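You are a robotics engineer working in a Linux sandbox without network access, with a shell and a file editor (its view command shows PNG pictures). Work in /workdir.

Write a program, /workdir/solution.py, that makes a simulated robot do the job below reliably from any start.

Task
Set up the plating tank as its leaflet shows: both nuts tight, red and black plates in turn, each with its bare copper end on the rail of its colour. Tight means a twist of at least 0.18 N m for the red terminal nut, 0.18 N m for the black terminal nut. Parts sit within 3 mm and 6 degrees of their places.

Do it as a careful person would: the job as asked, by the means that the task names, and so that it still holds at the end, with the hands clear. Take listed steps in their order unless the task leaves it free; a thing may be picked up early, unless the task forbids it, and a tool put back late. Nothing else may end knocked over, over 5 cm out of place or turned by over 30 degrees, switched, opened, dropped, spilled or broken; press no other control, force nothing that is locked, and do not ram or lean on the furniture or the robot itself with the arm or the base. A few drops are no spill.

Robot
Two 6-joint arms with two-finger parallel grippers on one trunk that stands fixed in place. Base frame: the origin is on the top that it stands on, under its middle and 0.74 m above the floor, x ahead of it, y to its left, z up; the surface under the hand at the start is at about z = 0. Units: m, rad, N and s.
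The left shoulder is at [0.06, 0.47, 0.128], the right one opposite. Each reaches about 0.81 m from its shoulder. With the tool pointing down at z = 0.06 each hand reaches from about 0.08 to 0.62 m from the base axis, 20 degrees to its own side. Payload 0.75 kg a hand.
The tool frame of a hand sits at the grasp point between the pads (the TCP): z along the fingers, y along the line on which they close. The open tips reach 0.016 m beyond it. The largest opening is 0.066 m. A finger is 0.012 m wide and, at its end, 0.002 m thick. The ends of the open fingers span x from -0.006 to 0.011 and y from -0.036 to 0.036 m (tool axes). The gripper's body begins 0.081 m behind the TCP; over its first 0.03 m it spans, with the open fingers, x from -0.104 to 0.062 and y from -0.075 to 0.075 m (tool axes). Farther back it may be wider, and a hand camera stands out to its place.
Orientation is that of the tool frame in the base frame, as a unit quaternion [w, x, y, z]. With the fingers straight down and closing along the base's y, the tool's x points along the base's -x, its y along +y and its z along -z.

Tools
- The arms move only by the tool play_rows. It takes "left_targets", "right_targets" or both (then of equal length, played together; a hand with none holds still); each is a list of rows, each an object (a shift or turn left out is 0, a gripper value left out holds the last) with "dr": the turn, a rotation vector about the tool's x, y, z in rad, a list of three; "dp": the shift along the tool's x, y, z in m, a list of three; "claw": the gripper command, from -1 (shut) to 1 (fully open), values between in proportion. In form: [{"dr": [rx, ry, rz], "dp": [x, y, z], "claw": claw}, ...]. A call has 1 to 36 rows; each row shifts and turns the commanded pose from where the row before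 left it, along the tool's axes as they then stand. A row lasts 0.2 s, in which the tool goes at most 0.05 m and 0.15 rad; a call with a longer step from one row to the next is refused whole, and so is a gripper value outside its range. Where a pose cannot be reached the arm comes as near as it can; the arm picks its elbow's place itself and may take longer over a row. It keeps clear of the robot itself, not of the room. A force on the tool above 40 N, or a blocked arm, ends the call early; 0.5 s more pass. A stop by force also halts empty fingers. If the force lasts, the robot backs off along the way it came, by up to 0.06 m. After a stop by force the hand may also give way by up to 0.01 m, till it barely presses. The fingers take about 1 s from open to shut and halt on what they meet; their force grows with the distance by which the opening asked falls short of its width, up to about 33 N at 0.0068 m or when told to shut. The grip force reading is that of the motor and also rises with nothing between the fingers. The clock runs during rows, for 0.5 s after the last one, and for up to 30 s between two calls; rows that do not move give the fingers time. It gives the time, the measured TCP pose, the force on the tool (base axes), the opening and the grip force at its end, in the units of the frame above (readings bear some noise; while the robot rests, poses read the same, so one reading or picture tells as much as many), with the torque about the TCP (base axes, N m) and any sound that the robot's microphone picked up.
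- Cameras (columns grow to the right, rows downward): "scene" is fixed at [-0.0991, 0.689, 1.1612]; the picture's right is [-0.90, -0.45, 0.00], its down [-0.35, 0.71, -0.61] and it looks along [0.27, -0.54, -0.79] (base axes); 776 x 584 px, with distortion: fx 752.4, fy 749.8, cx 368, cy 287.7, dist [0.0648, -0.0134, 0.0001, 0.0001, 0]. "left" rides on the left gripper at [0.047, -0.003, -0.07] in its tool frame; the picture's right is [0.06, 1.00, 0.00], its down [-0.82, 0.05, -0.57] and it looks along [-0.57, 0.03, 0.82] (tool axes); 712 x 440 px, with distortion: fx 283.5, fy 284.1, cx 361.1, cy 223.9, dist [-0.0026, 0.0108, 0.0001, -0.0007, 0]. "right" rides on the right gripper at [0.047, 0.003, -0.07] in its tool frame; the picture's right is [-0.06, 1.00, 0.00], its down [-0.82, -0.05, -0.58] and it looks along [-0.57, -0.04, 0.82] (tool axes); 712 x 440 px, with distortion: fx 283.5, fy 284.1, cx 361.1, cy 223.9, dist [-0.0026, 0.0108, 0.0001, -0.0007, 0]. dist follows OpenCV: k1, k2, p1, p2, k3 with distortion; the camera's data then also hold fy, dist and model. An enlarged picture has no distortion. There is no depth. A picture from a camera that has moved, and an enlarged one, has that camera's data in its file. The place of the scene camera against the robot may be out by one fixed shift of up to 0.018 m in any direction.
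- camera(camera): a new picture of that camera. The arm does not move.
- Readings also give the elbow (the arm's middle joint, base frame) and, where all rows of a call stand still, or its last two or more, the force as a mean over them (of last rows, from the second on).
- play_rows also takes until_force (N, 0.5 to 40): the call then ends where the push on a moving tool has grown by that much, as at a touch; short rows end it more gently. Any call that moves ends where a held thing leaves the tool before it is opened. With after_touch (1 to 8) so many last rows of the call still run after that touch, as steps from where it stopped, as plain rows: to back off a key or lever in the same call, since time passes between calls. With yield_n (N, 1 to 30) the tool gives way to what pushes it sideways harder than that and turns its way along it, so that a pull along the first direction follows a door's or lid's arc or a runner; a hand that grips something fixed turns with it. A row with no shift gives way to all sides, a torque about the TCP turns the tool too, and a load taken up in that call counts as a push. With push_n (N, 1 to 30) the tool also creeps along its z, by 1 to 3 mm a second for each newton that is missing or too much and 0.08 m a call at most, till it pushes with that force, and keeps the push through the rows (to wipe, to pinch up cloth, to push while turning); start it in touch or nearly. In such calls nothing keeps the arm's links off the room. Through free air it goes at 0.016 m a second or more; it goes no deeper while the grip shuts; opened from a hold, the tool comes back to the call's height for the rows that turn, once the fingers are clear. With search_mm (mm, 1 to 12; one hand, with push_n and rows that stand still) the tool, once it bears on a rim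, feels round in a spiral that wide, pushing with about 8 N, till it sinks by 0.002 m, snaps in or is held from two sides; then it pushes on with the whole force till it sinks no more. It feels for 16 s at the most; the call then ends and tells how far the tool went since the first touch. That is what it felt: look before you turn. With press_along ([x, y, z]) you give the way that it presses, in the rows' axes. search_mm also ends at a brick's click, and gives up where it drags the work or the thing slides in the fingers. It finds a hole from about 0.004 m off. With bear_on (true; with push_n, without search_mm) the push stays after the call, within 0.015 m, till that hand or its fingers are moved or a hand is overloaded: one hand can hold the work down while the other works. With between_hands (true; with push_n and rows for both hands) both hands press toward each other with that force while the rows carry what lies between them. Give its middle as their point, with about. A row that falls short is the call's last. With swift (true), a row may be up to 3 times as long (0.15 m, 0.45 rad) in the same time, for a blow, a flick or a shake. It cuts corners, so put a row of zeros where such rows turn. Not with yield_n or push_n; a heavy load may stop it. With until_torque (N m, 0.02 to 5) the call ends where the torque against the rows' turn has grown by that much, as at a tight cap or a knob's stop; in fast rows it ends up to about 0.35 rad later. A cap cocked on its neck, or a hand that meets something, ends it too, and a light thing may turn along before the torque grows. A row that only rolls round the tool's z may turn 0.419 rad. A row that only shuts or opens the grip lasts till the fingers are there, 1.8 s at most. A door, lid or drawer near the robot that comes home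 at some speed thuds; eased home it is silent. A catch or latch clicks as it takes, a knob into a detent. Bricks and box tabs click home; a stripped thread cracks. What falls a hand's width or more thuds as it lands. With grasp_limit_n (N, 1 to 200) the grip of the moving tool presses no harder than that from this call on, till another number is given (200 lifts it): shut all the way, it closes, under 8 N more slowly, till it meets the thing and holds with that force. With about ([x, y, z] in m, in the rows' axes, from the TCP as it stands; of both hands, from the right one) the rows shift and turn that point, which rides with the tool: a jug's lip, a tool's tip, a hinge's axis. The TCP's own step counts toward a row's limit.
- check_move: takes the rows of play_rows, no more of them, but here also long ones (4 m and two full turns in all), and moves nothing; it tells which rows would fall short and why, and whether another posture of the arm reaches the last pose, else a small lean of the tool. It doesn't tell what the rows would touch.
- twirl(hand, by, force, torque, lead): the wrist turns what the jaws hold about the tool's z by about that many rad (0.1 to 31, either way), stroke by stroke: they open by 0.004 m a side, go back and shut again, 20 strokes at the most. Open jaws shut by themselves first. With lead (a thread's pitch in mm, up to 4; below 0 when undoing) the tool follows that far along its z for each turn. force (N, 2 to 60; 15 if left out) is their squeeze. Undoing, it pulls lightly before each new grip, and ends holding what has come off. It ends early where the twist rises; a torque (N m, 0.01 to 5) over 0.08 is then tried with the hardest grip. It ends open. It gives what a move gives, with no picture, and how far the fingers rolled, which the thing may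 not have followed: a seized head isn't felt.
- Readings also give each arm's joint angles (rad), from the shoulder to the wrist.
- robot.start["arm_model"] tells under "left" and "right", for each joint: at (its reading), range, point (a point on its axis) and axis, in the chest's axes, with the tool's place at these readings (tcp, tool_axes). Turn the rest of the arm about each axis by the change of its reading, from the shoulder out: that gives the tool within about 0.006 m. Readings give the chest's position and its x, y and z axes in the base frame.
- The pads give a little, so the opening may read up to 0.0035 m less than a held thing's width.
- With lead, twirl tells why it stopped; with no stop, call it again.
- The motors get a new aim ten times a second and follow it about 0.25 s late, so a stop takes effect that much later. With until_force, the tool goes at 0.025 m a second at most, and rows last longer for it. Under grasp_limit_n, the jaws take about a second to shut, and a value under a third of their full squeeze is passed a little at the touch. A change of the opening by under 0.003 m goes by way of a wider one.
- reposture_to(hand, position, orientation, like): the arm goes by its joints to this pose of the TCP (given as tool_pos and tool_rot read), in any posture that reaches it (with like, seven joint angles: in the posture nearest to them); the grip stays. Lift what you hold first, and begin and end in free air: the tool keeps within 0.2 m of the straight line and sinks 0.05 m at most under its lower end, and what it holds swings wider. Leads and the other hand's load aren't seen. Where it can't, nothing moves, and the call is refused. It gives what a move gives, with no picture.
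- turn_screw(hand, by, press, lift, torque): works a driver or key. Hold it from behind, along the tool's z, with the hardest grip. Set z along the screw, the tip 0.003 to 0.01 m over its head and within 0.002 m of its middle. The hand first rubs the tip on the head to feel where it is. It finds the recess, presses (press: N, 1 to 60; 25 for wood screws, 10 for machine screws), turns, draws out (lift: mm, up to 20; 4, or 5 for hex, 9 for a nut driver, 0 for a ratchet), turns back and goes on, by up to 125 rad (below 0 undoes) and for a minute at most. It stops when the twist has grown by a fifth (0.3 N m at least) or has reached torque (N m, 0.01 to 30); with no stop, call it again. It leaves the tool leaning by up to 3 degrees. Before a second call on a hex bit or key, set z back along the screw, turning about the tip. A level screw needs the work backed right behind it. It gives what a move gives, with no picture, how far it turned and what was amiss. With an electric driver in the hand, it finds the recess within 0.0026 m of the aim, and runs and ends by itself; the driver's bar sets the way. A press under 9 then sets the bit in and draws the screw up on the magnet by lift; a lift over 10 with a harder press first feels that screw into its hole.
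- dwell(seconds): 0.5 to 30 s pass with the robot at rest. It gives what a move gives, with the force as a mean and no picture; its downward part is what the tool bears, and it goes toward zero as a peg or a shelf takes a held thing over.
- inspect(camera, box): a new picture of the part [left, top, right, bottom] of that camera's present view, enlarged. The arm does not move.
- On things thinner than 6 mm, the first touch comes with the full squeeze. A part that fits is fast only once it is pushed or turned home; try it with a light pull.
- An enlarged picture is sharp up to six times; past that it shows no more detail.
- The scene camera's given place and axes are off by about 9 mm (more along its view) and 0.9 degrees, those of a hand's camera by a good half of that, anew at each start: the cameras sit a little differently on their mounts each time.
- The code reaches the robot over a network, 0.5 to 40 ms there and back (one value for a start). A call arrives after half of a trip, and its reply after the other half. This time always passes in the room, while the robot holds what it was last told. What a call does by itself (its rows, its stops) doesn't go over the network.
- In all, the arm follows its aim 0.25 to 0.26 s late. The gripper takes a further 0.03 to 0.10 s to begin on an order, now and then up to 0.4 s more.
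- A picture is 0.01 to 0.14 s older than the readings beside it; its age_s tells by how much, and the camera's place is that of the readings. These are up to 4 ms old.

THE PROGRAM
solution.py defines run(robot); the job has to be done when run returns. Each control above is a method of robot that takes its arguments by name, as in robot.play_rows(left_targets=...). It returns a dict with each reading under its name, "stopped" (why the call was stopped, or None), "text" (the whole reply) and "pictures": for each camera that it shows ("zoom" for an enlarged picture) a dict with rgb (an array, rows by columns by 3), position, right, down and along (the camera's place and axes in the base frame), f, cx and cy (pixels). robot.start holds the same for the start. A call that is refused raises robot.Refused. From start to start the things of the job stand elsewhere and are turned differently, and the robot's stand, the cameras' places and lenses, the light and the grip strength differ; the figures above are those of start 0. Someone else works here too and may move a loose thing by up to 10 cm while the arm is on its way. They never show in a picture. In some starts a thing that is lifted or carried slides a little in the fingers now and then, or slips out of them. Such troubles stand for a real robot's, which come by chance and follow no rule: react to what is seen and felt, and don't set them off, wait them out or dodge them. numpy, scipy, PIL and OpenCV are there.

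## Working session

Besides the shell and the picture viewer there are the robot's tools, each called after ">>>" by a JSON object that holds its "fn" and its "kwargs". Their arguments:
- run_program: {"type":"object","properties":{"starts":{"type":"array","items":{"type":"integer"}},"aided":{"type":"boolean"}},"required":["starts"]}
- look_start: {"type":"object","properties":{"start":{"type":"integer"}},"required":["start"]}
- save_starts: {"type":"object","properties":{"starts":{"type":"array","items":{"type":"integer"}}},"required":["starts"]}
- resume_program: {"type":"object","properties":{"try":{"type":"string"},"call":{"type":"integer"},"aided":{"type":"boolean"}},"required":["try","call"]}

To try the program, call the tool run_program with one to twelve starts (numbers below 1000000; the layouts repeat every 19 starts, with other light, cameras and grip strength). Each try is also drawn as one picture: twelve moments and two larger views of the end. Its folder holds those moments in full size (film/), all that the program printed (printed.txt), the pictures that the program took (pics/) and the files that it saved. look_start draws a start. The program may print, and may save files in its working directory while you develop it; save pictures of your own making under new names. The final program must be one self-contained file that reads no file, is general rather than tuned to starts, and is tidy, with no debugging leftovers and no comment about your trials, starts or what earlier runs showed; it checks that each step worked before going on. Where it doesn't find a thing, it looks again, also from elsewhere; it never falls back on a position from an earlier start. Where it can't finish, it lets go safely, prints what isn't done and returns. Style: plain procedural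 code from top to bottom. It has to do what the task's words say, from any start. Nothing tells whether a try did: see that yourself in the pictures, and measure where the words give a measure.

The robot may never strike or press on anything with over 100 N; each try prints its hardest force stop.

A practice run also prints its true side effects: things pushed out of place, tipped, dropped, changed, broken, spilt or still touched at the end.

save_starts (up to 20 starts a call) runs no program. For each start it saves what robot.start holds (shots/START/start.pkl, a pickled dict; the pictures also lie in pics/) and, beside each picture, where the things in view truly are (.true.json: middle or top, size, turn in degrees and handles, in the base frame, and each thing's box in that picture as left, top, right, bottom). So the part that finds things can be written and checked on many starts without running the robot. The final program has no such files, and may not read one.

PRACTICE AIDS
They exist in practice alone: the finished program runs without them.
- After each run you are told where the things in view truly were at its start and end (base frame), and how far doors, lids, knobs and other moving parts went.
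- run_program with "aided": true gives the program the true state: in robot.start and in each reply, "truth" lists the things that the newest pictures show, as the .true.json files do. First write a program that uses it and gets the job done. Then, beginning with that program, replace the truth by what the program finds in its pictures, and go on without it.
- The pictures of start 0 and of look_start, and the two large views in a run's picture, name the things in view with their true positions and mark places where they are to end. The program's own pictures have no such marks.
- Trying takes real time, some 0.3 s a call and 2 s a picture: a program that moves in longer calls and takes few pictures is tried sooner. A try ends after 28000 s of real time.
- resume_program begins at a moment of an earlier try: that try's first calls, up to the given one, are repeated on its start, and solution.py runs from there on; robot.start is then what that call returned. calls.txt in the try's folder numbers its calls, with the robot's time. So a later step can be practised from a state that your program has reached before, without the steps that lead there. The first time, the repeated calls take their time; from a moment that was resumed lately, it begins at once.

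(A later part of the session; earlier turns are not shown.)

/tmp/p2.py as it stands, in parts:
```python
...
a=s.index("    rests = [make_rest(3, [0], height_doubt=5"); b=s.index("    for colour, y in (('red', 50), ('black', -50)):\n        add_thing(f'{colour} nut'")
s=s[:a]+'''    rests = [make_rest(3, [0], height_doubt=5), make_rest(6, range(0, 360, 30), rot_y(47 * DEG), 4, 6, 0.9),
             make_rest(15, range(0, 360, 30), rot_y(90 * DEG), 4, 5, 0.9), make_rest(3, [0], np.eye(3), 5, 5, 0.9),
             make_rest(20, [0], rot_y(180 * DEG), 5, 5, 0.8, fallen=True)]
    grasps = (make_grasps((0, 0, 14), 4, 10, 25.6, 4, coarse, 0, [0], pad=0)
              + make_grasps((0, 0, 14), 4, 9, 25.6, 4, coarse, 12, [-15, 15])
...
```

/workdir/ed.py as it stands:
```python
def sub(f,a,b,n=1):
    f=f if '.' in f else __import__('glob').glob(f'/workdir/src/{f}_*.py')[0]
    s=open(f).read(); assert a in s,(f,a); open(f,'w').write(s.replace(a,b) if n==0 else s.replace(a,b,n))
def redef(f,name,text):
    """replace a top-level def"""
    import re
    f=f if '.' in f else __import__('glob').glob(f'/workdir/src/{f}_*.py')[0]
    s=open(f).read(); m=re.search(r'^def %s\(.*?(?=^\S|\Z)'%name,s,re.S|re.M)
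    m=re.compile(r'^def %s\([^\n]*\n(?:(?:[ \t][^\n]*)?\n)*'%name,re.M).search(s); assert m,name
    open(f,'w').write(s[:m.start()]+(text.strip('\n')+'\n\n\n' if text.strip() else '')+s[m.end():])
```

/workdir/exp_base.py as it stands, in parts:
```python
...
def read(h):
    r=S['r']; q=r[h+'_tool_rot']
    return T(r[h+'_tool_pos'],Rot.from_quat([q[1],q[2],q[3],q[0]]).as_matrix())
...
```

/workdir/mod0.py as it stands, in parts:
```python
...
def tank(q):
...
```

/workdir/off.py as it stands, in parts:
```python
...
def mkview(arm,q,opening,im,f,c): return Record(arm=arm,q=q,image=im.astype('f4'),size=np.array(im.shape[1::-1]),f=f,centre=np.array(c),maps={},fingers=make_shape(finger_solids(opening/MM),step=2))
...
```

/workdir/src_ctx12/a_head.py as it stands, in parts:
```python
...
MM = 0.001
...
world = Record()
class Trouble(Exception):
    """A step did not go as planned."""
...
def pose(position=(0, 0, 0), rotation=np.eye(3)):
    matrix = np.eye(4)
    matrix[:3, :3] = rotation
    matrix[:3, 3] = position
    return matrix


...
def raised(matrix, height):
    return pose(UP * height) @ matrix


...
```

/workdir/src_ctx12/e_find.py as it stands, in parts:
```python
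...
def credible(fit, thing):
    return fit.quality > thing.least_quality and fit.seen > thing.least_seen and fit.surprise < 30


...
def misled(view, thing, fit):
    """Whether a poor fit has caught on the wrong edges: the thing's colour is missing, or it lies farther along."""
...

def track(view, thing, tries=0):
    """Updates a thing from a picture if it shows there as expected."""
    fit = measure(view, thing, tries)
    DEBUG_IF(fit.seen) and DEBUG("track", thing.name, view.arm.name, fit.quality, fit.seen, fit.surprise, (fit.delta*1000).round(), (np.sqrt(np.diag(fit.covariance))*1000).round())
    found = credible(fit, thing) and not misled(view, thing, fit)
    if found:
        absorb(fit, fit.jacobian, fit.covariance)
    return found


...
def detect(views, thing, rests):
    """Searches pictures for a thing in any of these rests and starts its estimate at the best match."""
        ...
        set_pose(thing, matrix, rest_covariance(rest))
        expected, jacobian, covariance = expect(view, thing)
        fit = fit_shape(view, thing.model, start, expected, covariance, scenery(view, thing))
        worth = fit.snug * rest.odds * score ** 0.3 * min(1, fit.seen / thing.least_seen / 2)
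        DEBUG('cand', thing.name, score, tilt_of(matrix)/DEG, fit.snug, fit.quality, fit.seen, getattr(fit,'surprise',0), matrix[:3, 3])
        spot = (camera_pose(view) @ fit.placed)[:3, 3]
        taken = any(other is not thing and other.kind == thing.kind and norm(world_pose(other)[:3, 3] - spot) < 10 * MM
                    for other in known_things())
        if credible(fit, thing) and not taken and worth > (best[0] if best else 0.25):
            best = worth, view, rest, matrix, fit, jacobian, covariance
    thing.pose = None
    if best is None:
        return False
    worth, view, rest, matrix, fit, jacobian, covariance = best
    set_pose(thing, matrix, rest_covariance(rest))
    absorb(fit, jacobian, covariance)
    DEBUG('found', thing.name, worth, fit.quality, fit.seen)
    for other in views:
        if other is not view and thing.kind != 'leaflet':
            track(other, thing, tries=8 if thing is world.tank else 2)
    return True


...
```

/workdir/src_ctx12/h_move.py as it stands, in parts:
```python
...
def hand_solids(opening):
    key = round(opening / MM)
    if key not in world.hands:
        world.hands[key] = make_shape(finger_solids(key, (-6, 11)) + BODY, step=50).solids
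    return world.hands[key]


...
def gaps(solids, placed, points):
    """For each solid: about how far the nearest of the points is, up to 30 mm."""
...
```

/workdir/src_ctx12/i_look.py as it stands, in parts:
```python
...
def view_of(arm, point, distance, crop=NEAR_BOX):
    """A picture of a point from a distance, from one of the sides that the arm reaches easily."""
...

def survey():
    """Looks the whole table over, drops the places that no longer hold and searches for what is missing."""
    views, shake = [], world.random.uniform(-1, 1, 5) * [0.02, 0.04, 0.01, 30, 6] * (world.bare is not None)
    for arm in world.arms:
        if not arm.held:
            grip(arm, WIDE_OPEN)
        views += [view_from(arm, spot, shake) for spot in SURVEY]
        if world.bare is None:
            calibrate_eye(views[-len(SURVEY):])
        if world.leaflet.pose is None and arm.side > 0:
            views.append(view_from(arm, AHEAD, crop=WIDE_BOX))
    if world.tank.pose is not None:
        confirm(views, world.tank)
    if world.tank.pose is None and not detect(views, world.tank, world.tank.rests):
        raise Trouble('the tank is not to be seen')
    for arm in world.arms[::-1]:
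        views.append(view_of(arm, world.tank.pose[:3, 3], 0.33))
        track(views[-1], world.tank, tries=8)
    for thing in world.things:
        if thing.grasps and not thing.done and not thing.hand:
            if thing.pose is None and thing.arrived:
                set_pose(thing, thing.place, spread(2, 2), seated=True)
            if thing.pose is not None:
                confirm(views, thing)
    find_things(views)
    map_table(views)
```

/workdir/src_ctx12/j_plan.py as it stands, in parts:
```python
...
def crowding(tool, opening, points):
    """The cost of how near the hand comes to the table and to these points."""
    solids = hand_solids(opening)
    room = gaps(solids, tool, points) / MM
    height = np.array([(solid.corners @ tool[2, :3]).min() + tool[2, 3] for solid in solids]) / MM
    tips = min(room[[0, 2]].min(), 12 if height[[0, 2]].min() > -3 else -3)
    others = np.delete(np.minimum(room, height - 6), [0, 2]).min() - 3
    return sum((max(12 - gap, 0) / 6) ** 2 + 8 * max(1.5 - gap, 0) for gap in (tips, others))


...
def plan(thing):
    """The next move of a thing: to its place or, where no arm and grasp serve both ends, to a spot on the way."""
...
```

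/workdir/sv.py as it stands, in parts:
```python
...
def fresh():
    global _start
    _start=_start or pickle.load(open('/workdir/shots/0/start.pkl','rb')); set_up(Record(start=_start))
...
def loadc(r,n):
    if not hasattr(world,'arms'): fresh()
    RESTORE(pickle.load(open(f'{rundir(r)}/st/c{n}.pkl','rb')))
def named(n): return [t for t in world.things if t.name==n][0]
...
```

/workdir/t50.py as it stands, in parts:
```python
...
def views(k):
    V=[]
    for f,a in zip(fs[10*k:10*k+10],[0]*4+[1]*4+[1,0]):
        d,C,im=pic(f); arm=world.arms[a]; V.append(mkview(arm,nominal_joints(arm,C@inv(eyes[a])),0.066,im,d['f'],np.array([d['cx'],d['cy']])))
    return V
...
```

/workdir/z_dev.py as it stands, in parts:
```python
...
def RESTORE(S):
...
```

```bash
cd /workdir; cat src/h_move.py
```

```text
# ---------------------------------------------------------------- moving

CRUISE = 0.15
WIDE_OPEN = 66 * MM
# The hand behind the fingers: their runner, the camera, the bracket opposite and the wrist.
BODY = [('blind', corners) for corners in (box(-31, 27, -75, 75, -106, -79), box(27, 62, -14, 14, -92, -68),
                                           box(-112, -31, -25, 25, -134, -88), box(-48, 48, -48, 48, -230, -106))]


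def take_in(reply):
    """Notes the joint readings, refined by the tool's position, the openings and the torques about the vertical."""
    for arm in world.arms:
        q = np.delete(reply[arm.name + '_joint angles'], 2)
        tool, motion = chain(arm, q)
        shifts = motion[:3] + np.cross(motion[3:].T, tool[:3, 3]).T
        arm.q = q + np.linalg.pinv(shifts) @ (reply[arm.name + '_tool_pos'] - tool[:3, 3])
        arm.opening, arm.twist = reply[arm.name + '_gripper_width'], reply[arm.name + '_torque'][2]


def aim_for(arm, q, heading=0):
    """The aim that brings the soft joints to readings q: ahead of their sag, and of their friction where they move."""
    reach = abs(0.306 * np.sin(q[1] + 0.196) + FOREARM * np.sin(q[1] + q[2]))
    sag, friction = np.array([0, 50 * reach - 5, 11, 0, 0, 0]), np.array([5.3, 27 * reach, 8.5, 1.3, 2.5, 4])
    return q + arm.bias + (friction * heading - sag) / 1000


def lose_aim(arm):
    arm.aim, arm.synced = aim_for(arm, arm.q), False


def command(arm, control, **arguments):
    """Calls one of the robot's controls for an arm; a stop or a refusal is a trouble."""
    try:
        reply = control(**arguments)
        take_in(reply)
        why = reply['stopped']
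    except world.robot.Refused as refusal:
        why = str(refusal)
    if why:
        for either in world.arms:
            lose_aim(either)
        raise Trouble(f'the {arm.name} arm was stopped ({why})')


def sync(arm):
    """Sets the arm's aim outright: rows only shift it, and a stop leaves it unknown."""
    arm.bias = np.zeros(6)
    arm.aim, arm.synced = aim_for(arm, arm.q), True
    tool = chain(arm, arm.aim)[0]
    turn = Rotation.from_matrix(tool[:3, :3]).as_quat()
    command(arm, world.robot.reposture_to, hand=arm.name, position=tool[:3, 3].tolist(),
            orientation=np.roll(turn, 1).tolist(), like=np.insert(arm.aim, 2, 0).tolist())


def play(arm, rows):
    for first in range(0, len(rows), 36):
        command(arm, world.robot.play_rows, **{arm.name + '_targets': rows[first:first + 36]})


def rows_to(arm, aim):
    """The rows that take the arm's aim to these joint angles; a mere roll may go faster."""
    turn = 0.14 if (aim != arm.aim)[:5].any() else 0.36
    for count in range(1 + int(abs(aim - arm.aim).max() / turn), 200):
        tools = [chain(arm, q)[0] for q in np.linspace(arm.aim, aim, count + 1)]
        steps = [between(a, b).round(9) for a, b in zip(tools, tools[1:])]
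        if all(norm(step[:3]) < 0.04 and norm(step[3:]) < turn for step in steps):
            break
    arm.aim = aim
    return [{'dp': step[:3].tolist(), 'dr': step[3:].tolist()} for step in steps]


def follow(arm, path, gain=0.6, start=None):
    """Leads the joint readings along a path, and learns a share of what they miss its end by."""
    rows, wanted, heading = [], arm.q if start is None else start, np.zeros(6)
    for q in path:
        moves = abs(q - wanted) > [0.0008, 0.0015, 0.0015, 0.0015, 0.0015, 0.0015]
        heading, wanted = np.where(moves, np.sign(q - wanted), heading), np.where(moves, q, wanted)
        rows += rows_to(arm, aim_for(arm, wanted, heading))
    play(arm, rows + [{}] * (len(rows) > 2 or start is not None))
    DEBUG('follow', arm.name, (arm.q - wanted) * 1000, heading, arm.bias * 1000)
    miss = between(tool_pose(arm, wanted), tool_pose(arm))
    if norm(miss[:3]) > 30 * MM or norm(miss[3:5]) > 0.1 or abs(miss[5]) > 0.5:
        lose_aim(arm)
        raise Trouble(f'the {arm.name} arm did not get where it was sent')
    step = gain * (wanted - arm.q)
    arm.bias = arm.bias + step / max(abs(step).max() / 0.02, 1)


def joints_for(arm, tool):
    q = joints(arm, tool)
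    if q is None:
        raise Trouble(f'a pose is out of the {arm.name} arm\'s reach')
    return q


def astray(arm, tool):
    """How far the fingertips, or the corners of what they hold, are beside where this tool pose would put them."""
    points = apply(arm.held.pose, arm.held.shape.corners) if arm.held else box(-0.02, 0.02, -0.02, 0.02, 0, 0.016)
    return norm((apply(tool_pose(arm), points) - apply(tool, points)) * [1, 1, 0.3], axis=1).max()


def settle(arm, tool, within=0.7 * MM):
    """Brings the tool to a nearby pose, by as many small corrections as the soft joints need."""
    goal = joints_for(arm, tool)
    for count in range(7):
        if astray(arm, tool) < within * (1 + count / 8):
            break
        follow(arm, np.linspace(arm.q, goal, 2 + int(astray(arm, tool) / 0.01))[1:])
    DEBUG('settle', count, astray(arm, tool) * 1000)


def column(arm, tool, height, start=None):
    """The joint readings from a tool pose straight up by a height, or as far as the arm goes without stretching out."""
    path = [joints_for(arm, tool) if start is None else start]
    for step in np.linspace(0, height, 2 + int(height / 0.01))[1:]:
        q = joints(arm, raised(tool, step), -0.04)
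        if q is None or q[2] < 0.42:
            break
        path.append(q)
    return path


def rise(arm, height):
    follow(arm, column(arm, tool_pose(arm), height, arm.q))


def descend(arm, tool, height, within):
    """Goes over a tool pose and then straight down to a height over it."""
    drop = tool_pose(arm)[2, 3] - tool[2, 3] - height
    if drop > 3 * MM:
        follow(arm, column(arm, raised(tool, height), drop)[::-1])
    settle(arm, raised(tool, height), within)


def lower(arm, tool, height):
    """Comes straight down to a pose from a height over it, pushing a few newtons at most; tells the height left."""
    free_bias = arm.bias
    for step in [*np.linspace(height, 0, 2 + int(height / 0.004))[1:], 0, 0]:
        follow(arm, [joints_for(arm, raised(tool, step))], gain=0.5)
        added = arm.bias - free_bias
        push = norm(between(tool_pose(arm), tool_pose(arm, arm.q + added)) * [1, 1, 1, 0.2, 0.2, 0.2])
        arm.bias = free_bias + added / max(push / (5 * MM), 1)
        left = tool_pose(arm)[2, 3] - tool[2, 3]
        DEBUG('lower', step * 1000, (tool_pose(arm)[:3, 3] - raised(tool, step)[:3, 3]) * 1000)
        if left - step > 6 * MM or (step == 0 and left < 1 * MM):
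            break
    if left > 1 * MM:
        arm.bias = free_bias
    play(arm, rows_to(arm, aim_for(arm, arm.q)))
    return left


def grip(arm, opening):
    """Sets the fingers to an opening; 0 shuts them with full force."""
    play(arm, [{'claw': float(np.clip((opening + 0.5 * MM) / (33 * MM) - 1, -1, 1)) if opening else -1.0}, {}])


def hand_solids(opening):
    key = round(opening / MM)
    if key not in world.hands:
        world.hands[key] = make_shape(finger_solids(key, (-6, 11)) + BODY, step=50).solids
    return world.hands[key]


def obstacles(but=None):
    """Points on the edges of all known things and stands."""
    placed = [(thing.shape, world_pose(thing)) for thing in known_things() if thing.hand is None and thing is not but]
    placed += [(shape, there) for _, shape, there in world.stands]
    leaflet = [apply(there, [(0, y, z) for y in np.arange(-0.2, 0.21, 0.02) for z in np.arange(0.02, 0.3, 0.02)])
               for shape, there in placed if shape is world.leaflet.shape]
    return np.vstack([apply(there, shape.points) for shape, there in placed] + leaflet)


def gaps(solids, placed, points):
    """For each solid: about how far the nearest of the points is, up to 30 mm."""
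    local, found = apply(inv(placed), points[norm(points - placed[:3, 3], axis=1) < 0.28]), []
    for solid in solids:
        near = local[((local > solid.corners.min(0) - 0.03) & (local < solid.corners.max(0) + 0.03)).all(1)]
        found.append((near @ solid.planes[:, :3].T + solid.planes[:, 3]).max(1).min(initial=0.03))
    return np.array(found)


def lowest(arm, tool):
    """The lowest corner of the hand and its load at a tool pose."""
    corners = apply(tool, np.vstack([solid.corners for solid in hand_solids(arm.opening)]
                                    + ([apply(arm.held.pose, arm.held.shape.corners)] if arm.held else [])))
    return corners[corners[:, 2].argmin()]


def headroom(arm, tool):
    """How far up from a tool pose the hand and its load must go to pass over everything."""
    return max(CRUISE - lowest(arm, tool)[2], 0)


def lifted(arm, q):
    """The joints with the arm swung up at the shoulder till the hand and its load pass over everything."""
    q = q.copy()
    for _ in range(3):
        low = lowest(arm, tool_pose(arm, q))
        q[1] -= max(CRUISE - low[2], 0) / max(norm((low - arm.shoulder)[:2]), 0.2)
    return q


def route(arm, start, goal):
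    return [lifted(arm, q) for q in np.linspace(start, goal, 2 + int(abs(goal - start).max() / 0.06))]


def room_along(arm, path):
    """How near the hand and its load come to anything tall along a path of joint readings."""
    points = obstacles()
    points = points[points[:, 2] > CRUISE - 0.015]
    tools = [tool_pose(arm, q) for q in path]
    room = [gaps(hand_solids(arm.opening), tool, points).min() for tool in tools]
    return min(room + [gaps(arm.held.shape.solids, tool @ arm.held.pose, points).min() for tool in tools if arm.held])


def refresh_aim(arm):
    """Before a long move: where the aim has become doubtful, lifts the hand clear and sets the aim anew."""
    if not arm.synced or abs(arm.bias).max() > 0.02:
        follow(arm, [lifted(arm, arm.q)])
        sync(arm)


def park(arm):
    if abs(arm.q - arm.home).max() > 0.1:
        refresh_aim(arm)
        follow(arm, route(arm, arm.q, arm.home))


def travel(arm, goal):
    """Goes up, over and down to these joint readings, with the other arm out of the way."""
    park(world.arms[arm.side > 0])
    refresh_aim(arm)
    path = route(arm, arm.q, goal)
    if room_along(arm, path) < 0.012:
        detours = [route(arm, arm.q, via) + route(arm, via, goal) for via in
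                   (np.r_[(arm.q[0] + goal[0]) / 2, arm.home[1:5], roll] for roll in (arm.q[5], goal[5]))]
        path = max([path] + detours, key=lambda candidate: room_along(arm, candidate))
    for k in range(6):
        world.covariance[arm.first + k, arm.first + k] += 0.001 ** 2 * norm(goal - arm.q)
    follow(arm, path + [goal])
```

```bash
cd /workdir; cp -r src src_ctx13; cat > e13.py <<'EOF'
from ed import *
sub('e','''def track(view, thing, tries=0):
    """Updates a thing from a picture if it shows there as expected."""
''','''def track(view, thing, tries=0, least_quality=0):
    """Updates a thing from a picture if it shows there as expected."""
''')
sub('e','found = credible(fit, thing) and not misled(view, thing, fit)','found = credible(fit, thing) and fit.quality > least_quality and not misled(view, thing, fit)')
sub('e','''        if other is not view and thing.kind != 'leaflet':
            track(other, thing, tries=8 if thing is world.tank else 2)
''','''        if other is not view and thing.grasps:
            track(other, thing, tries=2)
''')
sub('i','''def survey():''','''def view_tank(arm):
    """A picture of the whole tank, by which the arm's readings are tied to it; an empty tank must fit closely."""
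    least_quality = 0 if any(thing.arrived for thing in world.things) else 0.75
    for _ in range(3):
        view = view_of(arm, world.tank.pose[:3, 3], 0.33)
        if track(view, world.tank, 24, least_quality):
            return view
    world.tank.pose = None
    raise Trouble(f'the {arm.name} camera does not show the tank where it was found')


def survey():''')
sub('i','''    if world.tank.pose is None and not detect(views, world.tank, world.tank.rests):
        raise Trouble('the tank is not to be seen')
    for arm in world.arms[::-1]:
        views.append(view_of(arm, world.tank.pose[:3, 3], 0.33))
        track(views[-1], world.tank, tries=8)
''','''    sought = world.tank.pose is None
    if sought and not detect(views, world.tank, world.tank.rests):
        raise Trouble('the tank is not to be seen')
    tops = [view_tank(arm) for arm in world.arms[::-1]]
    for view in views * sought:
        track(view, world.tank, 4, 0.65)
    views += tops
''')
EOF
python e13.py; cat off.py | head -30; ls -d runs/*/st | wc -l; ls -d runs/03[28]*/st runs/0[23]*/st | sort -u | tr '\n' ' '; head -30 runs/038_start216/debug.txt | grep -v follow
```

```text
# offline harness
import pickle,sys,time,glob,numpy as np
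np.set_printoptions(precision=4, suppress=True, linewidth=200)
VERB=set()
def DEBUG(tag,*a):
    if tag in VERB: print(tag,*[np.round(x,3) if not isinstance(x,str) else x for x in a])
for f in sorted(glob.glob(__import__('os').environ.get('SRC','/workdir/src')+'/[a-y]_*.py')): exec(compile(open(f).read(),f,'exec'))
from dev import truth
from scipy.spatial.transform import Rotation as Rot
TN={'tank':'plating tank','sparger':'air sparger','red rail':'red bus rail','black rail':'black bus rail','red nut':'red terminal nut','black nut':'black terminal nut','heater':'immersion heater','probe':'reference probe','thermometer':'stem thermometer'}
MID={'tank':[0,0,-.0415],'sparger':[0,0,.061],'rail':[0,0,.0065],'nut':[0,0,.0085],'probe':[0,0,.045],'plate':[0,0,-.0208]}
def truths(s):
    import re
    return TR[s%19]
def middle(t): return apply(world_pose(t),MID[t.kind])
def terr(t,T):
    n=TN.get(t.name) or ('anode plate' if 'red' in t.name else 'cathode plate')
    c=[np.array(x['centre']) for x in T if x['name']==n]
    if t.pose is None: return 'MISSING'
    if not c: return 'notruth'
    e=min((middle(t)-x for x in c),key=norm)*1000
    return '%d,%d,%d'%tuple(e.round())
def mkview(arm,q,opening,im,f,c): return Record(arm=arm,q=q,image=im.astype('f4'),size=np.array(im.shape[1::-1]),f=f,centre=np.array(c),maps={},fingers=make_shape(finger_solids(opening/MM),step=2))
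def load_new(d):
    D=pickle.load(open(d+'/data.pkl','rb')); set_up(Record(start=D['start']))
    return [mkview(world.arms[v[0]=='right'],*v[1:]) for v in D['views']]
def load_survey(s):
    D=pickle.load(open(f'/workdir/survey/{s}.pkl','rb'))
    L=pickle.load(open(glob.glob(f'/workdir/runs/01[01]_start{s}/log.pkl')[0],'rb'))
    set_up(Record(start=L[0][2])); V=[]
108
runs/021_start5/st runs/022_start114/st runs/022_start115/st runs/022_start116/st runs/022_start117/st runs/022_start118/st runs/022_start119/st runs/022_start120/st runs/022_start121/st runs/022_start122/st runs/022_start123/st runs/022_start124/st runs/022_start125/st runs/023_start0/st runs/024_start126/st runs/024_start127/st runs/024_start128/st runs/024_start129/st runs/024_start130/st runs/024_start131/st runs/024_start132/st runs/024_start133/st runs/024_start135/st runs/024_start138/st runs/024_start141/st runs/024_start143/st runs/025_start138/st runs/026_start138/st runs/027_start152/st runs/027_start153/st runs/027_start154/st runs/027_start155/st runs/027_start157/st runs/027_start158/st runs/027_start159/st runs/027_start160/st runs/027_start164/st runs/027_start166/st runs/027_start169/st runs/027_start170/st runs/028_start0/st runs/028_start13/st runs/028_start4/st runs/028_start9/st runs/029_start172/st runs/029_start173/st runs/029_start175/st runs/029_start179/st runs/029_start180/st runs/029_start181/st runs/029_start182/st runs/029_start183/st runs/029_start184/st runs/029_start186/st runs/029_start187/st runs/029_start189/st runs/030_start173/st runs/031_start189/st runs/032_start190/st runs/032_start191/st runs/032_start192/st runs/032_start193/st runs/032_start194/st runs/032_start195/st runs/032_start196/st runs/032_start197/st runs/032_start198/st runs/032_start199/st runs/032_start200/st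 runs/032_start201/st runs/033_start0/st runs/033_start15/st runs/033_start18/st runs/033_start3/st runs/033_start9/st runs/035_start208/st runs/036_start0/st runs/036_start18/st runs/036_start3/st runs/036_start7/st runs/037_start0/st runs/037_start18/st runs/037_start3/st runs/037_start7/st runs/038_start214/st runs/038_start215/st runs/038_start216/st runs/038_start217/st runs/038_start218/st runs/038_start219/st runs/038_start220/st runs/038_start221/st runs/038_start222/st runs/038_start223/st runs/038_start224/st runs/038_start225/st runs/039_start215/st view 1 left call 8 [278.4  46.3 334.9]
view 2 left call 10 [286.1 223.6 351.4]
view 3 left call 12 [306.8 395.  358.7]
view 4 left call 15 [334.2 504.7 359.2]
view 5 left call 17 [215.2 187.1 341.1]
view 6 right call 22 [275.4 -46.3 337.2]
view 7 right call 24 [ 289.3 -224.1  350.4]
view 8 right call 26 [ 308.8 -394.8  359.7]
view 9 right call 29 [ 331.8 -504.3  361.2]
cand tank 1.0 0.0 0.95 0.99 1.38 2.22 [ 0.3 -0.1  0.1]
found tank 0.95 0.99 1.38
track tank left 0.59 0.8 29.63 [ -25.   -6.    9. -129.   36.  -38.] [21. 28. 20. 46. 51. 67.]
track tank left 0.25 0.47 29.54 [ -2. -23.  -0.  -7. -27. -70.] [ 7.  6.  9. 10. 24. 21.]
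track tank right 0.91 0.91 1.81 [ 3.  6.  0.  3. -3.  4.] [ 3.  6.  3. 11.  9. 15.]
track tank right 0.99 0.17 1.48 [ 0.  2. -1.  5. -0.  5.] [ 3.  3.  3. 10.  9.  6.]
view 10 right call 31 [ 284.3 -139.8  349.4]
```

```bash
cd /workdir; export OMP_NUM_THREADS=1 OPENBLAS_NUM_THREADS=1; cat > t55.py <<'EOF'
from sv import *
import off
runs=sorted(glob.glob('runs/02[79]_*')+glob.glob('runs/03[28]_*'))[int(sys.argv[1])::2]
if len(sys.argv)>2: runs=sys.argv[2:]
for r in runs:
    try:
        raw=[pickle.load(open(f'{r}/st/v{n}.pkl','rb')) for n in range(1,12)]
    except Exception as e: print(r,e); continue
    if ''.join(D['arm'][0] for D in raw)!='lllllrrrrrl': print(r,'other',''.join(D['arm'][0] for D in raw)); continue
    fresh(); RESTORE(raw[0]['S'])
    V=[mkview(world.arms[D['arm']=='right'],D['q'],D['opening'],cv2.imdecode(D['png'],1),D['f'],D['c']) for D in raw]
    it=iter(V[:9]); off.view_from=lambda *a,**k: next(it); off.grip=lambda *a: None
    off.view_of=lambda arm,*a: V[9] if arm.name=='right' else V[10]
    log=[]
    off.DEBUG=lambda tag,*a: log.append((a[1][0],round(a[2],2),round(a[4]))) if tag=='track' and a[0]=='tank' else None
    off.DEBUG_IF=bool
    off.find_things=lambda v: None
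    t0=time.time()
    try: survey()
    except Trouble as e: print('TROUBLE',e)
    print(r[5:],round(time.time()-t0),' '.join('%s%.2f/%d'%l for l in log),flush=True)
EOF
(python t55.py 0 > v/t55a.txt 2>&1 &  python t55.py 1 > v/t55b.txt 2>&1; wait); sort v/t55a.txt v/t55b.txt
```

```text
027_start152 1 r0.95/0 l0.99/3 l0.99/0 l1.00/1 l0.98/1 r0.95/1 r0.96/2
027_start153 1 r0.99/3 l1.00/0 l0.98/0 l0.88/4 l0.90/1 r0.93/1 r0.89/3
027_start154 1 r0.99/6 l0.96/1 l0.94/1 l0.97/3 l0.97/4 r0.98/0 r0.95/2
027_start155 1 r1.00/2 l1.00/3 l0.90/1 l0.93/1 r0.98/0 r0.98/35
027_start157 1 r0.88/1 l0.99/2 l0.99/0 l1.00/2 l0.96/2 l0.99/1 r0.99/26
027_start158 0 r1.00/3 l0.93/4 l0.99/2 l1.00/5 l0.98/3 r1.00/1 r0.98/3
027_start159 1 r0.97/2 l0.96/1 l1.00/0 l0.91/1 r0.99/0 r0.99/1 r0.78/5
027_start160 1 r0.95/1 l1.00/2 l1.00/0 l1.00/2 l0.85/1 r0.92/0 r0.91/1
027_start164 1 r1.00/7 l0.98/0 l0.99/0 l0.98/1 l0.88/1 r0.99/2 r0.92/8
027_start166 1 r0.96/4 l0.90/1 l1.00/0 l0.87/2 l0.90/1 r0.99/2 r0.98/5
027_start169 1 r0.99/0 l0.98/0 l0.95/1 l0.96/2 r1.00/0 r0.89/3
027_start170 0 r0.98/2 l0.98/2 l0.93/1 l0.96/3 r0.99/1 r0.91/2
029_start172 1 r0.99/3 l1.00/0 l0.98/0 l0.90/3 l0.91/2 r0.95/1 r0.94/13
029_start173 0 r0.99/5 l1.00/1 l0.99/1 l0.99/2 l0.95/2 r0.98/1 r0.86/2
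029_start175 1 r0.99/1 l0.89/4 l0.84/6 l0.96/2 l0.96/4 l0.99/10 r1.00/2
029_start179 1 r1.00/3 l0.99/0 l0.99/0 l0.99/2 l0.95/3 r0.95/1 r0.86/1
029_start180 1 r0.95/3 l0.97/1 l0.98/1 l1.00/3 l0.94/1 r0.99/1 r0.83/2
029_start181 1 r1.00/4 l0.98/2 l0.99/1 l0.98/0 r0.99/2 r0.94/1
029_start182 1 r0.99/1 l1.00/5 l0.99/1 l0.96/11 l0.88/5 r0.97/0 r1.00/27
029_start183 1 r0.99/5 l1.00/1 l0.99/0 l0.99/1 l0.82/1 r0.99/1 r0.99/7
029_start184 0 r0.95/1 l1.00/0 l0.99/2 l1.00/1 l0.95/1 r0.97/0 r0.99/3
029_start186 1 r0.88/2 l0.99/11 l0.91/2 l1.00/2 l0.96/2 r0.89/1 r1.00/3
029_start187 1 r0.88/3 l0.97/1 l0.99/1 l0.99/1 r0.96/1 r0.98/2
029_start189 1 r1.00/6 l0.98/2 l0.94/3 l0.99/0 r0.94/1 r0.98/2
032_start190 0 r0.99/3 l0.99/0 l0.99/0 l1.00/0 l0.97/3 r1.00/1 r0.99/2
032_start191 1 r0.99/4 l1.00/0 l0.97/0 l0.99/2 l0.94/1 r0.96/1 r0.87/2
032_start192 0 r0.99/4 l0.98/1 l0.94/1 l0.98/2 l0.97/2 r0.99/0 r1.00/1
032_start193 1 r0.90/3 l0.99/4 l0.97/0 l0.97/1 r1.00/1 r0.86/5
032_start194 1 r0.97/1 l0.83/1 l0.88/1 l0.92/2 l0.99/4 l0.97/0 l0.93/1 r1.00/1
032_start195 0 r1.00/1 l0.98/0 l0.95/1 l1.00/3 l1.00/2 l1.00/0 r0.99/17
032_start196 0 r0.94/4 l0.99/6 l0.99/1 l0.90/2 l0.94/3 r1.00/1 r0.98/3
032_start197 1 r0.99/1 l0.96/1 l0.99/0 l0.96/1 r0.96/0 r0.96/1 r1.00/4
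032_start198 1 r0.97/2 l1.00/0 l0.91/0 l0.97/2 l0.93/2 r0.94/1 r0.89/2
032_start199 1 r0.96/1 l1.00/0 l0.97/1 l0.99/4 l0.93/2 r0.93/1 r0.96/2
032_start200 1 r0.97/1 l0.97/1 l0.94/1 l0.98/1 r0.99/1 r0.98/2
032_start201 1 r0.98/2 l1.00/1 l0.99/0 l1.00/12 l0.89/7 r0.97/1 r1.00/21
038_start214 0 r1.00/1 l1.00/1 l1.00/2 l0.97/3 l1.00/0 r0.99/18
038_start215 0 r0.99/2 l1.00/6 l0.92/0 l1.00/4 l0.97/3 r1.00/0 r0.99/3
038_start216 1 r0.99/1 l0.99/1 l0.99/1 l0.91/1 r0.98/1 r0.91/1 r0.99/5 r0.54/0
038_start217 1 r0.99/3 l1.00/1 l0.96/0 l1.00/1 l0.94/2 r0.92/0 r0.76/1
038_start218 1 r0.97/3 l1.00/2 l0.96/1 l0.99/4 l0.93/2 r0.97/1 r0.85/1
038_start219 1 r0.99/2 l0.98/1 l0.99/1 l0.99/0 r1.00/1 r0.99/2
038_start220 1 r1.00/2 l0.99/1 l0.99/0 l1.00/13 l0.89/3 r0.97/1 r0.98/24
038_start221 1 r0.99/1 l0.99/3 l0.98/1 l0.92/3 l0.87/3 r1.00/0 r0.89/2
038_start222 1 r0.95/1 l1.00/1 l0.95/1 l0.97/0 l0.97/1 r0.96/1 r0.92/4
038_start223 1 r0.96/5 l1.00/0 l0.96/0 l0.91/3 l0.91/2 r0.93/1 r1.00/5
038_start224 0 r1.00/4 l0.99/1 l1.00/1 l1.00/2 l0.94/3 r1.00/2 r0.99/3
038_start225 1 r1.00/2 l0.88/2 l0.95/7 l0.98/1 r0.87/2 r0.98/2
```

```bash
cd /workdir; cat > t56.py <<'EOF'
import glob,re,numpy as np,collections
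Q=collections.defaultdict(list)
for r in sorted(glob.glob('runs/02[79]_*')+glob.glob('runs/03[23678]_*')):
    L=open(r+'/debug.txt').read().split('\n'); cur=None
    for i,l in enumerate(L):
        if l.startswith('plan'): cur=[r[5:],l,[]]; last=None
        elif cur and l.startswith('view'): cur[2].append([])
        elif cur and l.startswith('sight') and cur[2] and 'tank' not in l:
            m=re.match(r'sight (.*?) (\d) ([\d.]+) ([\d.]+) ',re.sub(r'plate \d','plate',l)); cur[2][-1].append((float(m[3]),float(m[4]))); kind=m[1].split()[-1]
        elif cur and (l.startswith('gripped') or l.startswith('TROUBLE')):
            q=[max(x)[0] for x in cur[2] if x]
            if q: Q[kind].append((max(q),q,cur[0],l[:60]))
            cur=None
for k,v in Q.items():
    v.sort(); print(k,len(v))
    for x in v[:9 if k=='nut' else 4]: print('   ',x)
EOF
python t56.py; grep -n "^found\|TROUBLE" runs/038_start215/debug.txt | sed -n 15,60p
```

```text
sparger 89
    (0.21, [0.21], '033_start9', 'TROUBLE the sparger is not where it was')
    (0.64, [0.58, 0.59, 0.64], '029_start172', 'gripped sparger 12.7 14.0 [-0.  -0.  -0.  -2.  -0.4 -2.8] 27')
    (0.64, [0.64], '038_start216', 'TROUBLE the sparger is not where it was')
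    (0.65, [0.58, 0.61, 0.65], '029_start172', 'gripped sparger 12.4 14.0 [ 0.3 -0.3 -0.9  1.5  1.3  1.9] 27')
rail 125
    (0.6, [0.0, 0.6], '037_start0', 'TROUBLE the red rail is not where it was')
    (0.69, [0.0, 0.69, 0.64], '037_start18', 'gripped black rail 38.0 38.8 [ 0.   0.6  0.9  2.5 -4.4  2.8]')
    (0.72, [0.0, 0.67, 0.72], '037_start3', 'gripped black rail 38.7 38.8 [1.2 0.2 0.9 2.  6.9 7.4] 27.0')
    (0.74, [0.74, 0.73, 0.72], '032_start192', 'gripped black rail 13.4 13.6 [-0.6 -0.4 -0.7  1.8 -3.8 -1.5]')
nut 165
    (0.48, [0.48, 0.43], '038_start215', 'TROUBLE the black nut is not where it was')
    (0.52, [0.52], '038_start215', 'TROUBLE the right arm was stopped (stopped in row 12 (right ')
    (0.56, [0.56], '038_start215', 'TROUBLE the right arm was stopped (stopped in row 1 (right h')
    (0.65, [0.65, 0.39], '038_start215', 'TROUBLE the black nut is not where it was')
    (0.77, [0.77], '029_start180', "TROUBLE a pose is out of the left arm's reach")
    (0.8, [0.73, 0.79, 0.8], '029_start182', 'gripped red nut 24.5 25.6 [ 1.3  0.5 -0.2 -1.2  3.3 -0.6] 21')
    (0.8, [0.8, 0.69, 0.64], '027_start154', 'gripped black nut 23.9 25.6 [-0.2 -0.4  0.9  2.2 -3.6 -1.5] ')
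    (0.8, [0.8, 0.8, 0.74], '032_start190', 'gripped red nut 24.9 25.6 [-0.3  0.2 -0.5 -4.8 -0.3  3. ] 26')
    (0.8, [0.8, 0.8, 0.75], '029_start186', 'gripped red nut 24.7 25.6 [1.9 0.2 2.8 0.5 4.5 0.5] 21.3')
plate 333
    (0.72, [0.7, 0.63, 0.72], '032_start199', 'gripped red plate 3 31.0 31.6 [ 0.2  0.2 -0.6 -1.9 -0.2  2.5')
    (0.76, [0.73, 0.7, 0.76], '029_start180', 'gripped red plate 3 31.2 31.6 [ 0.5 -0.3  0.2  1.8  2.2  0.7')
    (0.76, [0.74, 0.76, 0.74], '038_start218', 'gripped red plate 4 31.2 31.6 [-0.5 -0.3 -0.5 -1.1 -1.1  0.1')
    (0.76, [0.76, 0.61, 0.64], '029_start175', 'gripped red plate 3 31.4 31.6 [ 1.2  0.5  0.3 -1.8  7.8  3.3')
heater 44
    (0.93, [0.89, 0.87, 0.93], '038_start221', 'gripped heater 18.7 19.8 [-1.2  0.5 -0.2 -2.6  0.1  0.2] 25.')
    (0.96, [0.84, 0.96, 0.96], '032_start194', 'gripped heater 18.9 19.8 [-0.6  1.1 -0.9  0.1 -2.9  2.1] 24.')
    (0.98, [0.97, 0.97, 0.98], '027_start153', 'gripped heater 18.8 19.8 [ 1.1  0.3  0.6 -1.7  2.9  2.1] 30.')
    (1.0, [0.96, 0.96, 1.0], '032_start197', 'gripped heater 18.5 19.8 [-1.   0.6  0.7 -2.1 -1.5  0.9] 32.')
probe 43
    (0.96, [0.91, 0.91, 0.96], '027_start166', 'gripped probe 14.3 15.8 [ 0.3 -0.4 -0.3  4.   3.4 -2.6] 33.0')
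    (0.96, [0.96, 0.96, 0.96], '032_start194', 'gripped probe 15.0 15.8 [0.2 0.2 0.  1.  5.1 0.4] 23.8')
    (1.0, [0.0, 1.0, 1.0], '027_start154', 'gripped probe 14.4 15.8 [ 0.2 -0.3  0.2  2.1 -0.7 -4.2] 32.9')
    (1.0, [0.88, 0.92, 1.0], '029_start184', 'gripped probe 14.5 15.8 [ 0.5 -0.1  0.6 -0.6  0.3 -1.9] 32.7')
thermometer 43
    (0.88, [0.83, 0.87, 0.88], '032_start194', 'gripped thermometer 13.6 14.8 [ 1.1  0.1 -0.1  2.2 -0.2  4. ')
    (1.0, [0.89, 0.93, 1.0], '038_start218', 'gripped thermometer 13.6 14.8 [-0.4  0.2 -0.1  0.1 -1.3 -0.7')
    (1.0, [0.93, 0.96, 1.0], '038_start222', 'gripped thermometer 13.6 14.8 [ 0.5  0.3  1.4 -5.2  1.  -1.6')
    (1.0, [0.94, 1.0, 1.0], '032_start197', 'gripped thermometer 13.3 14.8 [-0.6  0.1  1.3 -0.2 -6.5 -3.7')
158:found leaflet 0.77 0.97 0.59
163:found red nut 0.92 1.0 0.08
225:found black nut 0.75 1.0 0.08
1037:TROUBLE the fingers did not close on the black nut
1054:TROUBLE the black nut is not where it was
1175:found black nut 0.35 0.79 0.05
1199:TROUBLE the black nut is not where it was
1260:found red plate 1 0.93 0.98 0.34
1272:found red plate 2 0.9 0.93 0.33
1285:found red plate 3 0.83 0.87 0.29
1304:found red plate 4 0.74 1.0 0.19
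1311:found black plate 1 0.89 0.99 0.29
1319:found black plate 2 0.93 0.98 0.29
1329:found black plate 3 0.89 0.96 0.33
1392:found black nut 0.35 0.76 0.05
1413:TROUBLE the right arm was stopped (stopped in row 1 (right hand): the force on the tool passed its limit at 47 N (the readings are from after the stop); the commanded pose is now the measured one)
1773:found black nut 0.34 0.76 0.05
1793:TROUBLE the right arm was stopped (stopped in row 12 (right hand): the force on the tool passed its limit at 40 N (the readings are from after the stop); the commanded pose is now the measured one)
```

```bash
cd /workdir; export OMP_NUM_THREADS=1 OPENBLAS_NUM_THREADS=1; cat > e14.py <<'EOF'
from ed import *
sub('e','''        if credible(fit, thing) and not taken and worth > (best[0] if best else 0.25):''','''        if credible(fit, thing) and not taken and worth > (best[0] if best else 0.42 if thing.kind == 'nut' else 0.25):''')
sub('j','''    """The cost of how near the hand comes to the table and to these points."""
    solids = hand_solids(opening)
    room = gaps(solids, tool, points) / MM
''','''    """The cost of how near the hand, on its way down to a pose, comes to the table and to these points."""
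    solids = hand_solids(opening)
    room = np.min([gaps(solids, raised(tool, height), points) for height in (0, 0.03, 0.06)], axis=0) / MM
''')
EOF
python e14.py; cat > t57.py <<'EOF'
from sv import *
import off,os,re
out={}
for r in sorted(glob.glob('runs/032_*')+glob.glob('runs/038_start22[1-5]')+glob.glob('runs/029_start189')+glob.glob('runs/027_start169')):
    for l in open(r+'/debug.txt'):
        m=re.match(r'===== (.*) call (\d+)',l)
        if not m or 'on stud' in m[1]: continue
        if 'plate' in m[1] and not m[1].endswith('1'): continue
        try: loadc(r,int(m[2]))
        except Exception as e: continue
        t=named(m[1]); world.random=np.random.default_rng(1); t0=time.time()
        if t.pose is None: continue
        try: mv=plan(t); s=f'{mv.arm.name} {mv.grasp.lean} {mv.grasp.yaw} {"direct" if mv.spot is None else "relay"} {mv.cost:.0f}'
        except Trouble as e: s='none'
        print(r[5:],m[1],m[2],'|',s,'|',round(time.time()-t0,1),flush=True)
EOF
(SRC=/workdir/src_ctx13 timeout 550 python t57.py > v/t57a.txt 2>&1 & timeout 550 python t57.py > v/t57b.txt 2>&1; wait); wc -l v/t57?.txt; paste -d'|' v/t57a.txt v/t57b.txt | awk -F'|' '{a+=$3;b+=$6; if($2!=$5 && $5!="") print $1,$2,"->",$5} END{print a,b}'
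```

```text
  222 v/t57a.txt
  197 v/t57b.txt
  419 total
032_start193 black nut 215   right -4 330 relay 15  ->  left -12 135 relay 20 
032_start194 black nut 390   left 0 270 direct 1  ->  left 0 270 direct 3 
032_start197 heater 1194   left 8 90 direct 1  ->  left 0 270 direct 1 
371.5 512
```

```bash
cd /workdir; grep -h "LOOK\|WIG" runs/042_start215/debug.txt | cut -c1-200; sed -n '/def joints/,/^def /p' src/c_kin.py; sed -n '/def set_pose/,/def expect/p' src/d_vision.py | head -40; grep -n "=====" runs/038_start215/debug.txt | head
```

```text
LOOK as was read [0.4 1.2 0.3] seen [0.3 0.8 0.1] tilt 1.01 q 0.84 0.8 true [0.264, -0.036, 0.054] -178.0 [0.0, 0.108] [0.158, 0.009, 0.117] 110.0 1 F [-2.4  6.6 -2.5]
WIG 2 [ 0.1 -0.3  1.6]
LOOK  read [0.3 1.4 1.9] seen [0.2 1.2 1.9] tilt 0.92 q 0.87 0.74 true [0.264, -0.036, 0.054] -178.0 [0.0, 0.108] [0.158, 0.008, 0.118] 110.0 1 F [-2.2  5.8 -3. ]
WIG 4 [ 0.7 -0.8  4.9]
LOOK  read [-0.3  2.   5.3] seen [-0.4  1.8  5. ] tilt 0.87 q 0.87 0.8 true [0.264, -0.036, 0.054] -178.0 [0.0, 0.108] [0.159, 0.008, 0.122] 110.0 1 F [ 1.4 -5.2 -2.8]
WIG 6 [0.  0.8 5.9]
LOOK  read [0.4 0.2 6.2] seen [-0.1  0.3  6. ] tilt 0.45 q 0.85 0.9 true [0.264, -0.036, 0.054] -178.0 [0.0, 0.108] [0.159, 0.01, 0.123] 110.0 1 F [ 0.7 -4.6 -3.4]
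LOOK put read [ 0.6 -0.8 -1. ] seen [ 0.4 -0.9 -1. ] tilt 0.36 q 0.88 0.9 true [0.264, -0.036, 0.054] -178.0 [0.0, 0.108] [0.158, 0.011, 0.115] 105.0 0 F [ 0.3  1.3 -0.8]
LOOK 40 deg read [ 0.5 -0.9 -1.1] seen [-0.2 -0.4 -0.3] tilt 0.25 q 0.77 0.84 true [0.264, -0.036, 0.054] -178.0 [0.0, 0.108] [0.158, 0.011, 0.115] 65.0 0 F [-1.5  2.3 -3.9]
WIG 2 [-0.  -0.1  0. ]
LOOK  read [ 0.5 -0.8 -1.1] seen [-0.2 -0.5 -0.3] tilt 0.23 q 0.88 0.78 true [0.264, -0.036, 0.054] -178.0 [0.0, 0.108] [0.158, 0.011, 0.115] 65.0 0 F [-1.3  2.5 -5.8]
WIG 4 [1.3 2.  0.1]
LOOK  read [-0.7 -3.1 -0.9] seen [-0.2 -0.6 -0. ] tilt 0.42 q 0.87 0.74 true [0.264, -0.035, 0.054] -179.0 [0.0, 0.108] [0.159, 0.013, 0.116] 65.0 0 F [ -1.2   2.6 -11.7]
WIG 6 [1.6 2.8 0.5]
LOOK  read [-1.  -4.  -0.6] seen [-0.4 -0.9 -0.8] tilt 0.35 q 0.85 0.74 true [0.264, -0.034, 0.054] -179.0 [0.0, 0.109] [0.16, 0.014, 0.116] 65.0 0 F [ -1.    4.2 -12. ]
WIG 0 [ 1.1  2.7 -0. ]
LOOK  read [-0.6 -3.7 -1.1] seen [-0.3 -1.  -0.9] tilt 0.3 q 0.83 0.74 true [0.264, -0.035, 0.054] -179.0 [0.0, 0.108] [0.159, 0.013, 0.115] 65.0 0 F [ 2.6 -6.7  7.1]
LOOK 160 deg read [-0.7 -3.4 -1.3] seen [-0.1 -1.8 -1.7] tilt 0.37 q 0.87 0.57 true [0.264, -0.035, 0.054] -179.0 [0.0, 0.108] [0.159, 0.013, 0.115] -55.0 0 F [-2.2  8.3 -6.2]
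WIG 2 [-0.   0.1 -0. ]
LOOK  read [-0.6 -3.6 -1.4] seen [-0.2 -1.9 -1.6] tilt 0.27 q 0.85 0.57 true [0.264, -0.035, 0.054] -179.0 [0.0, 0.108] [0.159, 0.013, 0.115] -55.0 0 F [-1.7  5.  -7.2]
WIG 4 [1.7 1.5 1.8]
LOOK  read [-2.4 -5.2  0.5] seen [-0.4 -2.  -1.2] tilt 0.18 q 0.87 0.58 true [0.265, -0.034, 0.055] -180.0 [0.0, 0.11] [0.161, 0.015, 0.117] -55.0 1 F [ 0.2  5.3 -9.4]
WIG 6 [1.5 1.1 1.8]
LOOK  read [-2.2 -4.7  0.5] seen [-0.2 -2.  -1.3] tilt 0.24 q 0.87 0.61 true [0.265, -0.034, 0.055] -179.0 [0.0, 0.11] [0.161, 0.015, 0.117] -55.0 1 F [  0.5   3.4 -10.7]
WIG 8 [2.3 2.3 2.5]
LOOK  read [-3.1 -6.   1.2] seen [-0.4 -2.2 -0.6] tilt 0.09 q 0.81 0.53 true [0.265, -0.033, 0.055] 180.0 [0.0, 0.111] [0.161, 0.016, 0.118] -55.0 1 F [  0.    6.7 -13.8]
WIG 0 [ 0.4  1.5 -0.1]
LOOK  read [-1.1 -5.  -1.5] seen [-0.3 -1.9 -1.6] tilt 0.1 q 0.86 0.55 true [0.264, -0.034, 0.054] -179.0 [0.0, 0.108] [0.16, 0.015, 0.115] -55.0 0 F [  3.8 -10.6   2.2]
LOOK end read [-0.9 -5.2 -1.7] seen [ 0.1 -5.7 -3.6] tilt 0.29 q 0.23 0.8 true [0.264, -0.034, 0.054] -179.0 [0.0, 0.108] [0.16, 0.015, 0.115] 145.0 0 F [-0.5  0.1 -1.2]
WIG 5 [1.4 2.2 1. ]
LOOK  read [-2.3 -7.6 -0.6] seen [-1.  -7.5 -1.3] tilt 0.95 q 0.14 0.95 true [0.265, -0.032, 0.055] 180.0 [0.0, 0.109] [0.161, 0.017, 0.116] 145.0 0 F [ -0.8   6.8 -12.2]
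WIG 0 [0.8 1.7 0.1]
LOOK  read [-1.7 -7.  -1.6] seen [-0.4 -6.2 -2.7] tilt 0.48 q 0.17 0.85 true [0.265, -0.033, 0.054] -180.0 [0.0, 0.108] [0.16, 0.016, 0.115] 145.0 0 F [ 1.1 -2.   5.2]
def joints(arm, tool, margin=0.0):
    """The joint readings at which the tool truly has this pose, or None if it is out of reach."""
    q = nominal_joints(arm, inv(arm.base) @ tool)
    if q is None:
        return None
    q = q - arm.offset
    return q if (q > LOWEST + margin).all() and (q < HIGHEST - margin).all() else None


def pointing(yaw, lean=0.0):
def set_pose(thing, matrix, covariance, hand=None, seated=False):
    """Starts a thing's estimate anew: in the base frame, in the frame of the hand that holds it, or in the tank's."""
    thing.pose, thing.hand, thing.seated = matrix, hand, seated
    world.covariance[thing.slot, :] = 0
    world.covariance[:, thing.slot] = 0
    world.covariance[thing.slot, thing.slot] = covariance


def loosen(thing, covariance):
    world.covariance[thing.slot, thing.slot] += covariance


def expect(view, thing):
228:===== sparger call 35 t 104.4 cpu 12.04
340:===== black rail call 97 t 187.8 cpu 13.49
411:===== red rail call 134 t 237.3 cpu 15.35
502:===== red nut call 181 t 296.7 cpu 18.83
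571:===== red nut call 224 t 382.1 cpu 32.41
636:===== red nut on stud call 261 t 438.2 cpu 35.79
879:===== black nut call 408 t 635.8 cpu 39.54
948:===== black nut call 450 t 701.5 cpu 48.33
1012:===== black nut on stud call 484 t 747.9 cpu 51.74
1039:===== black nut call 499 t 770.3 cpu 53.75
```

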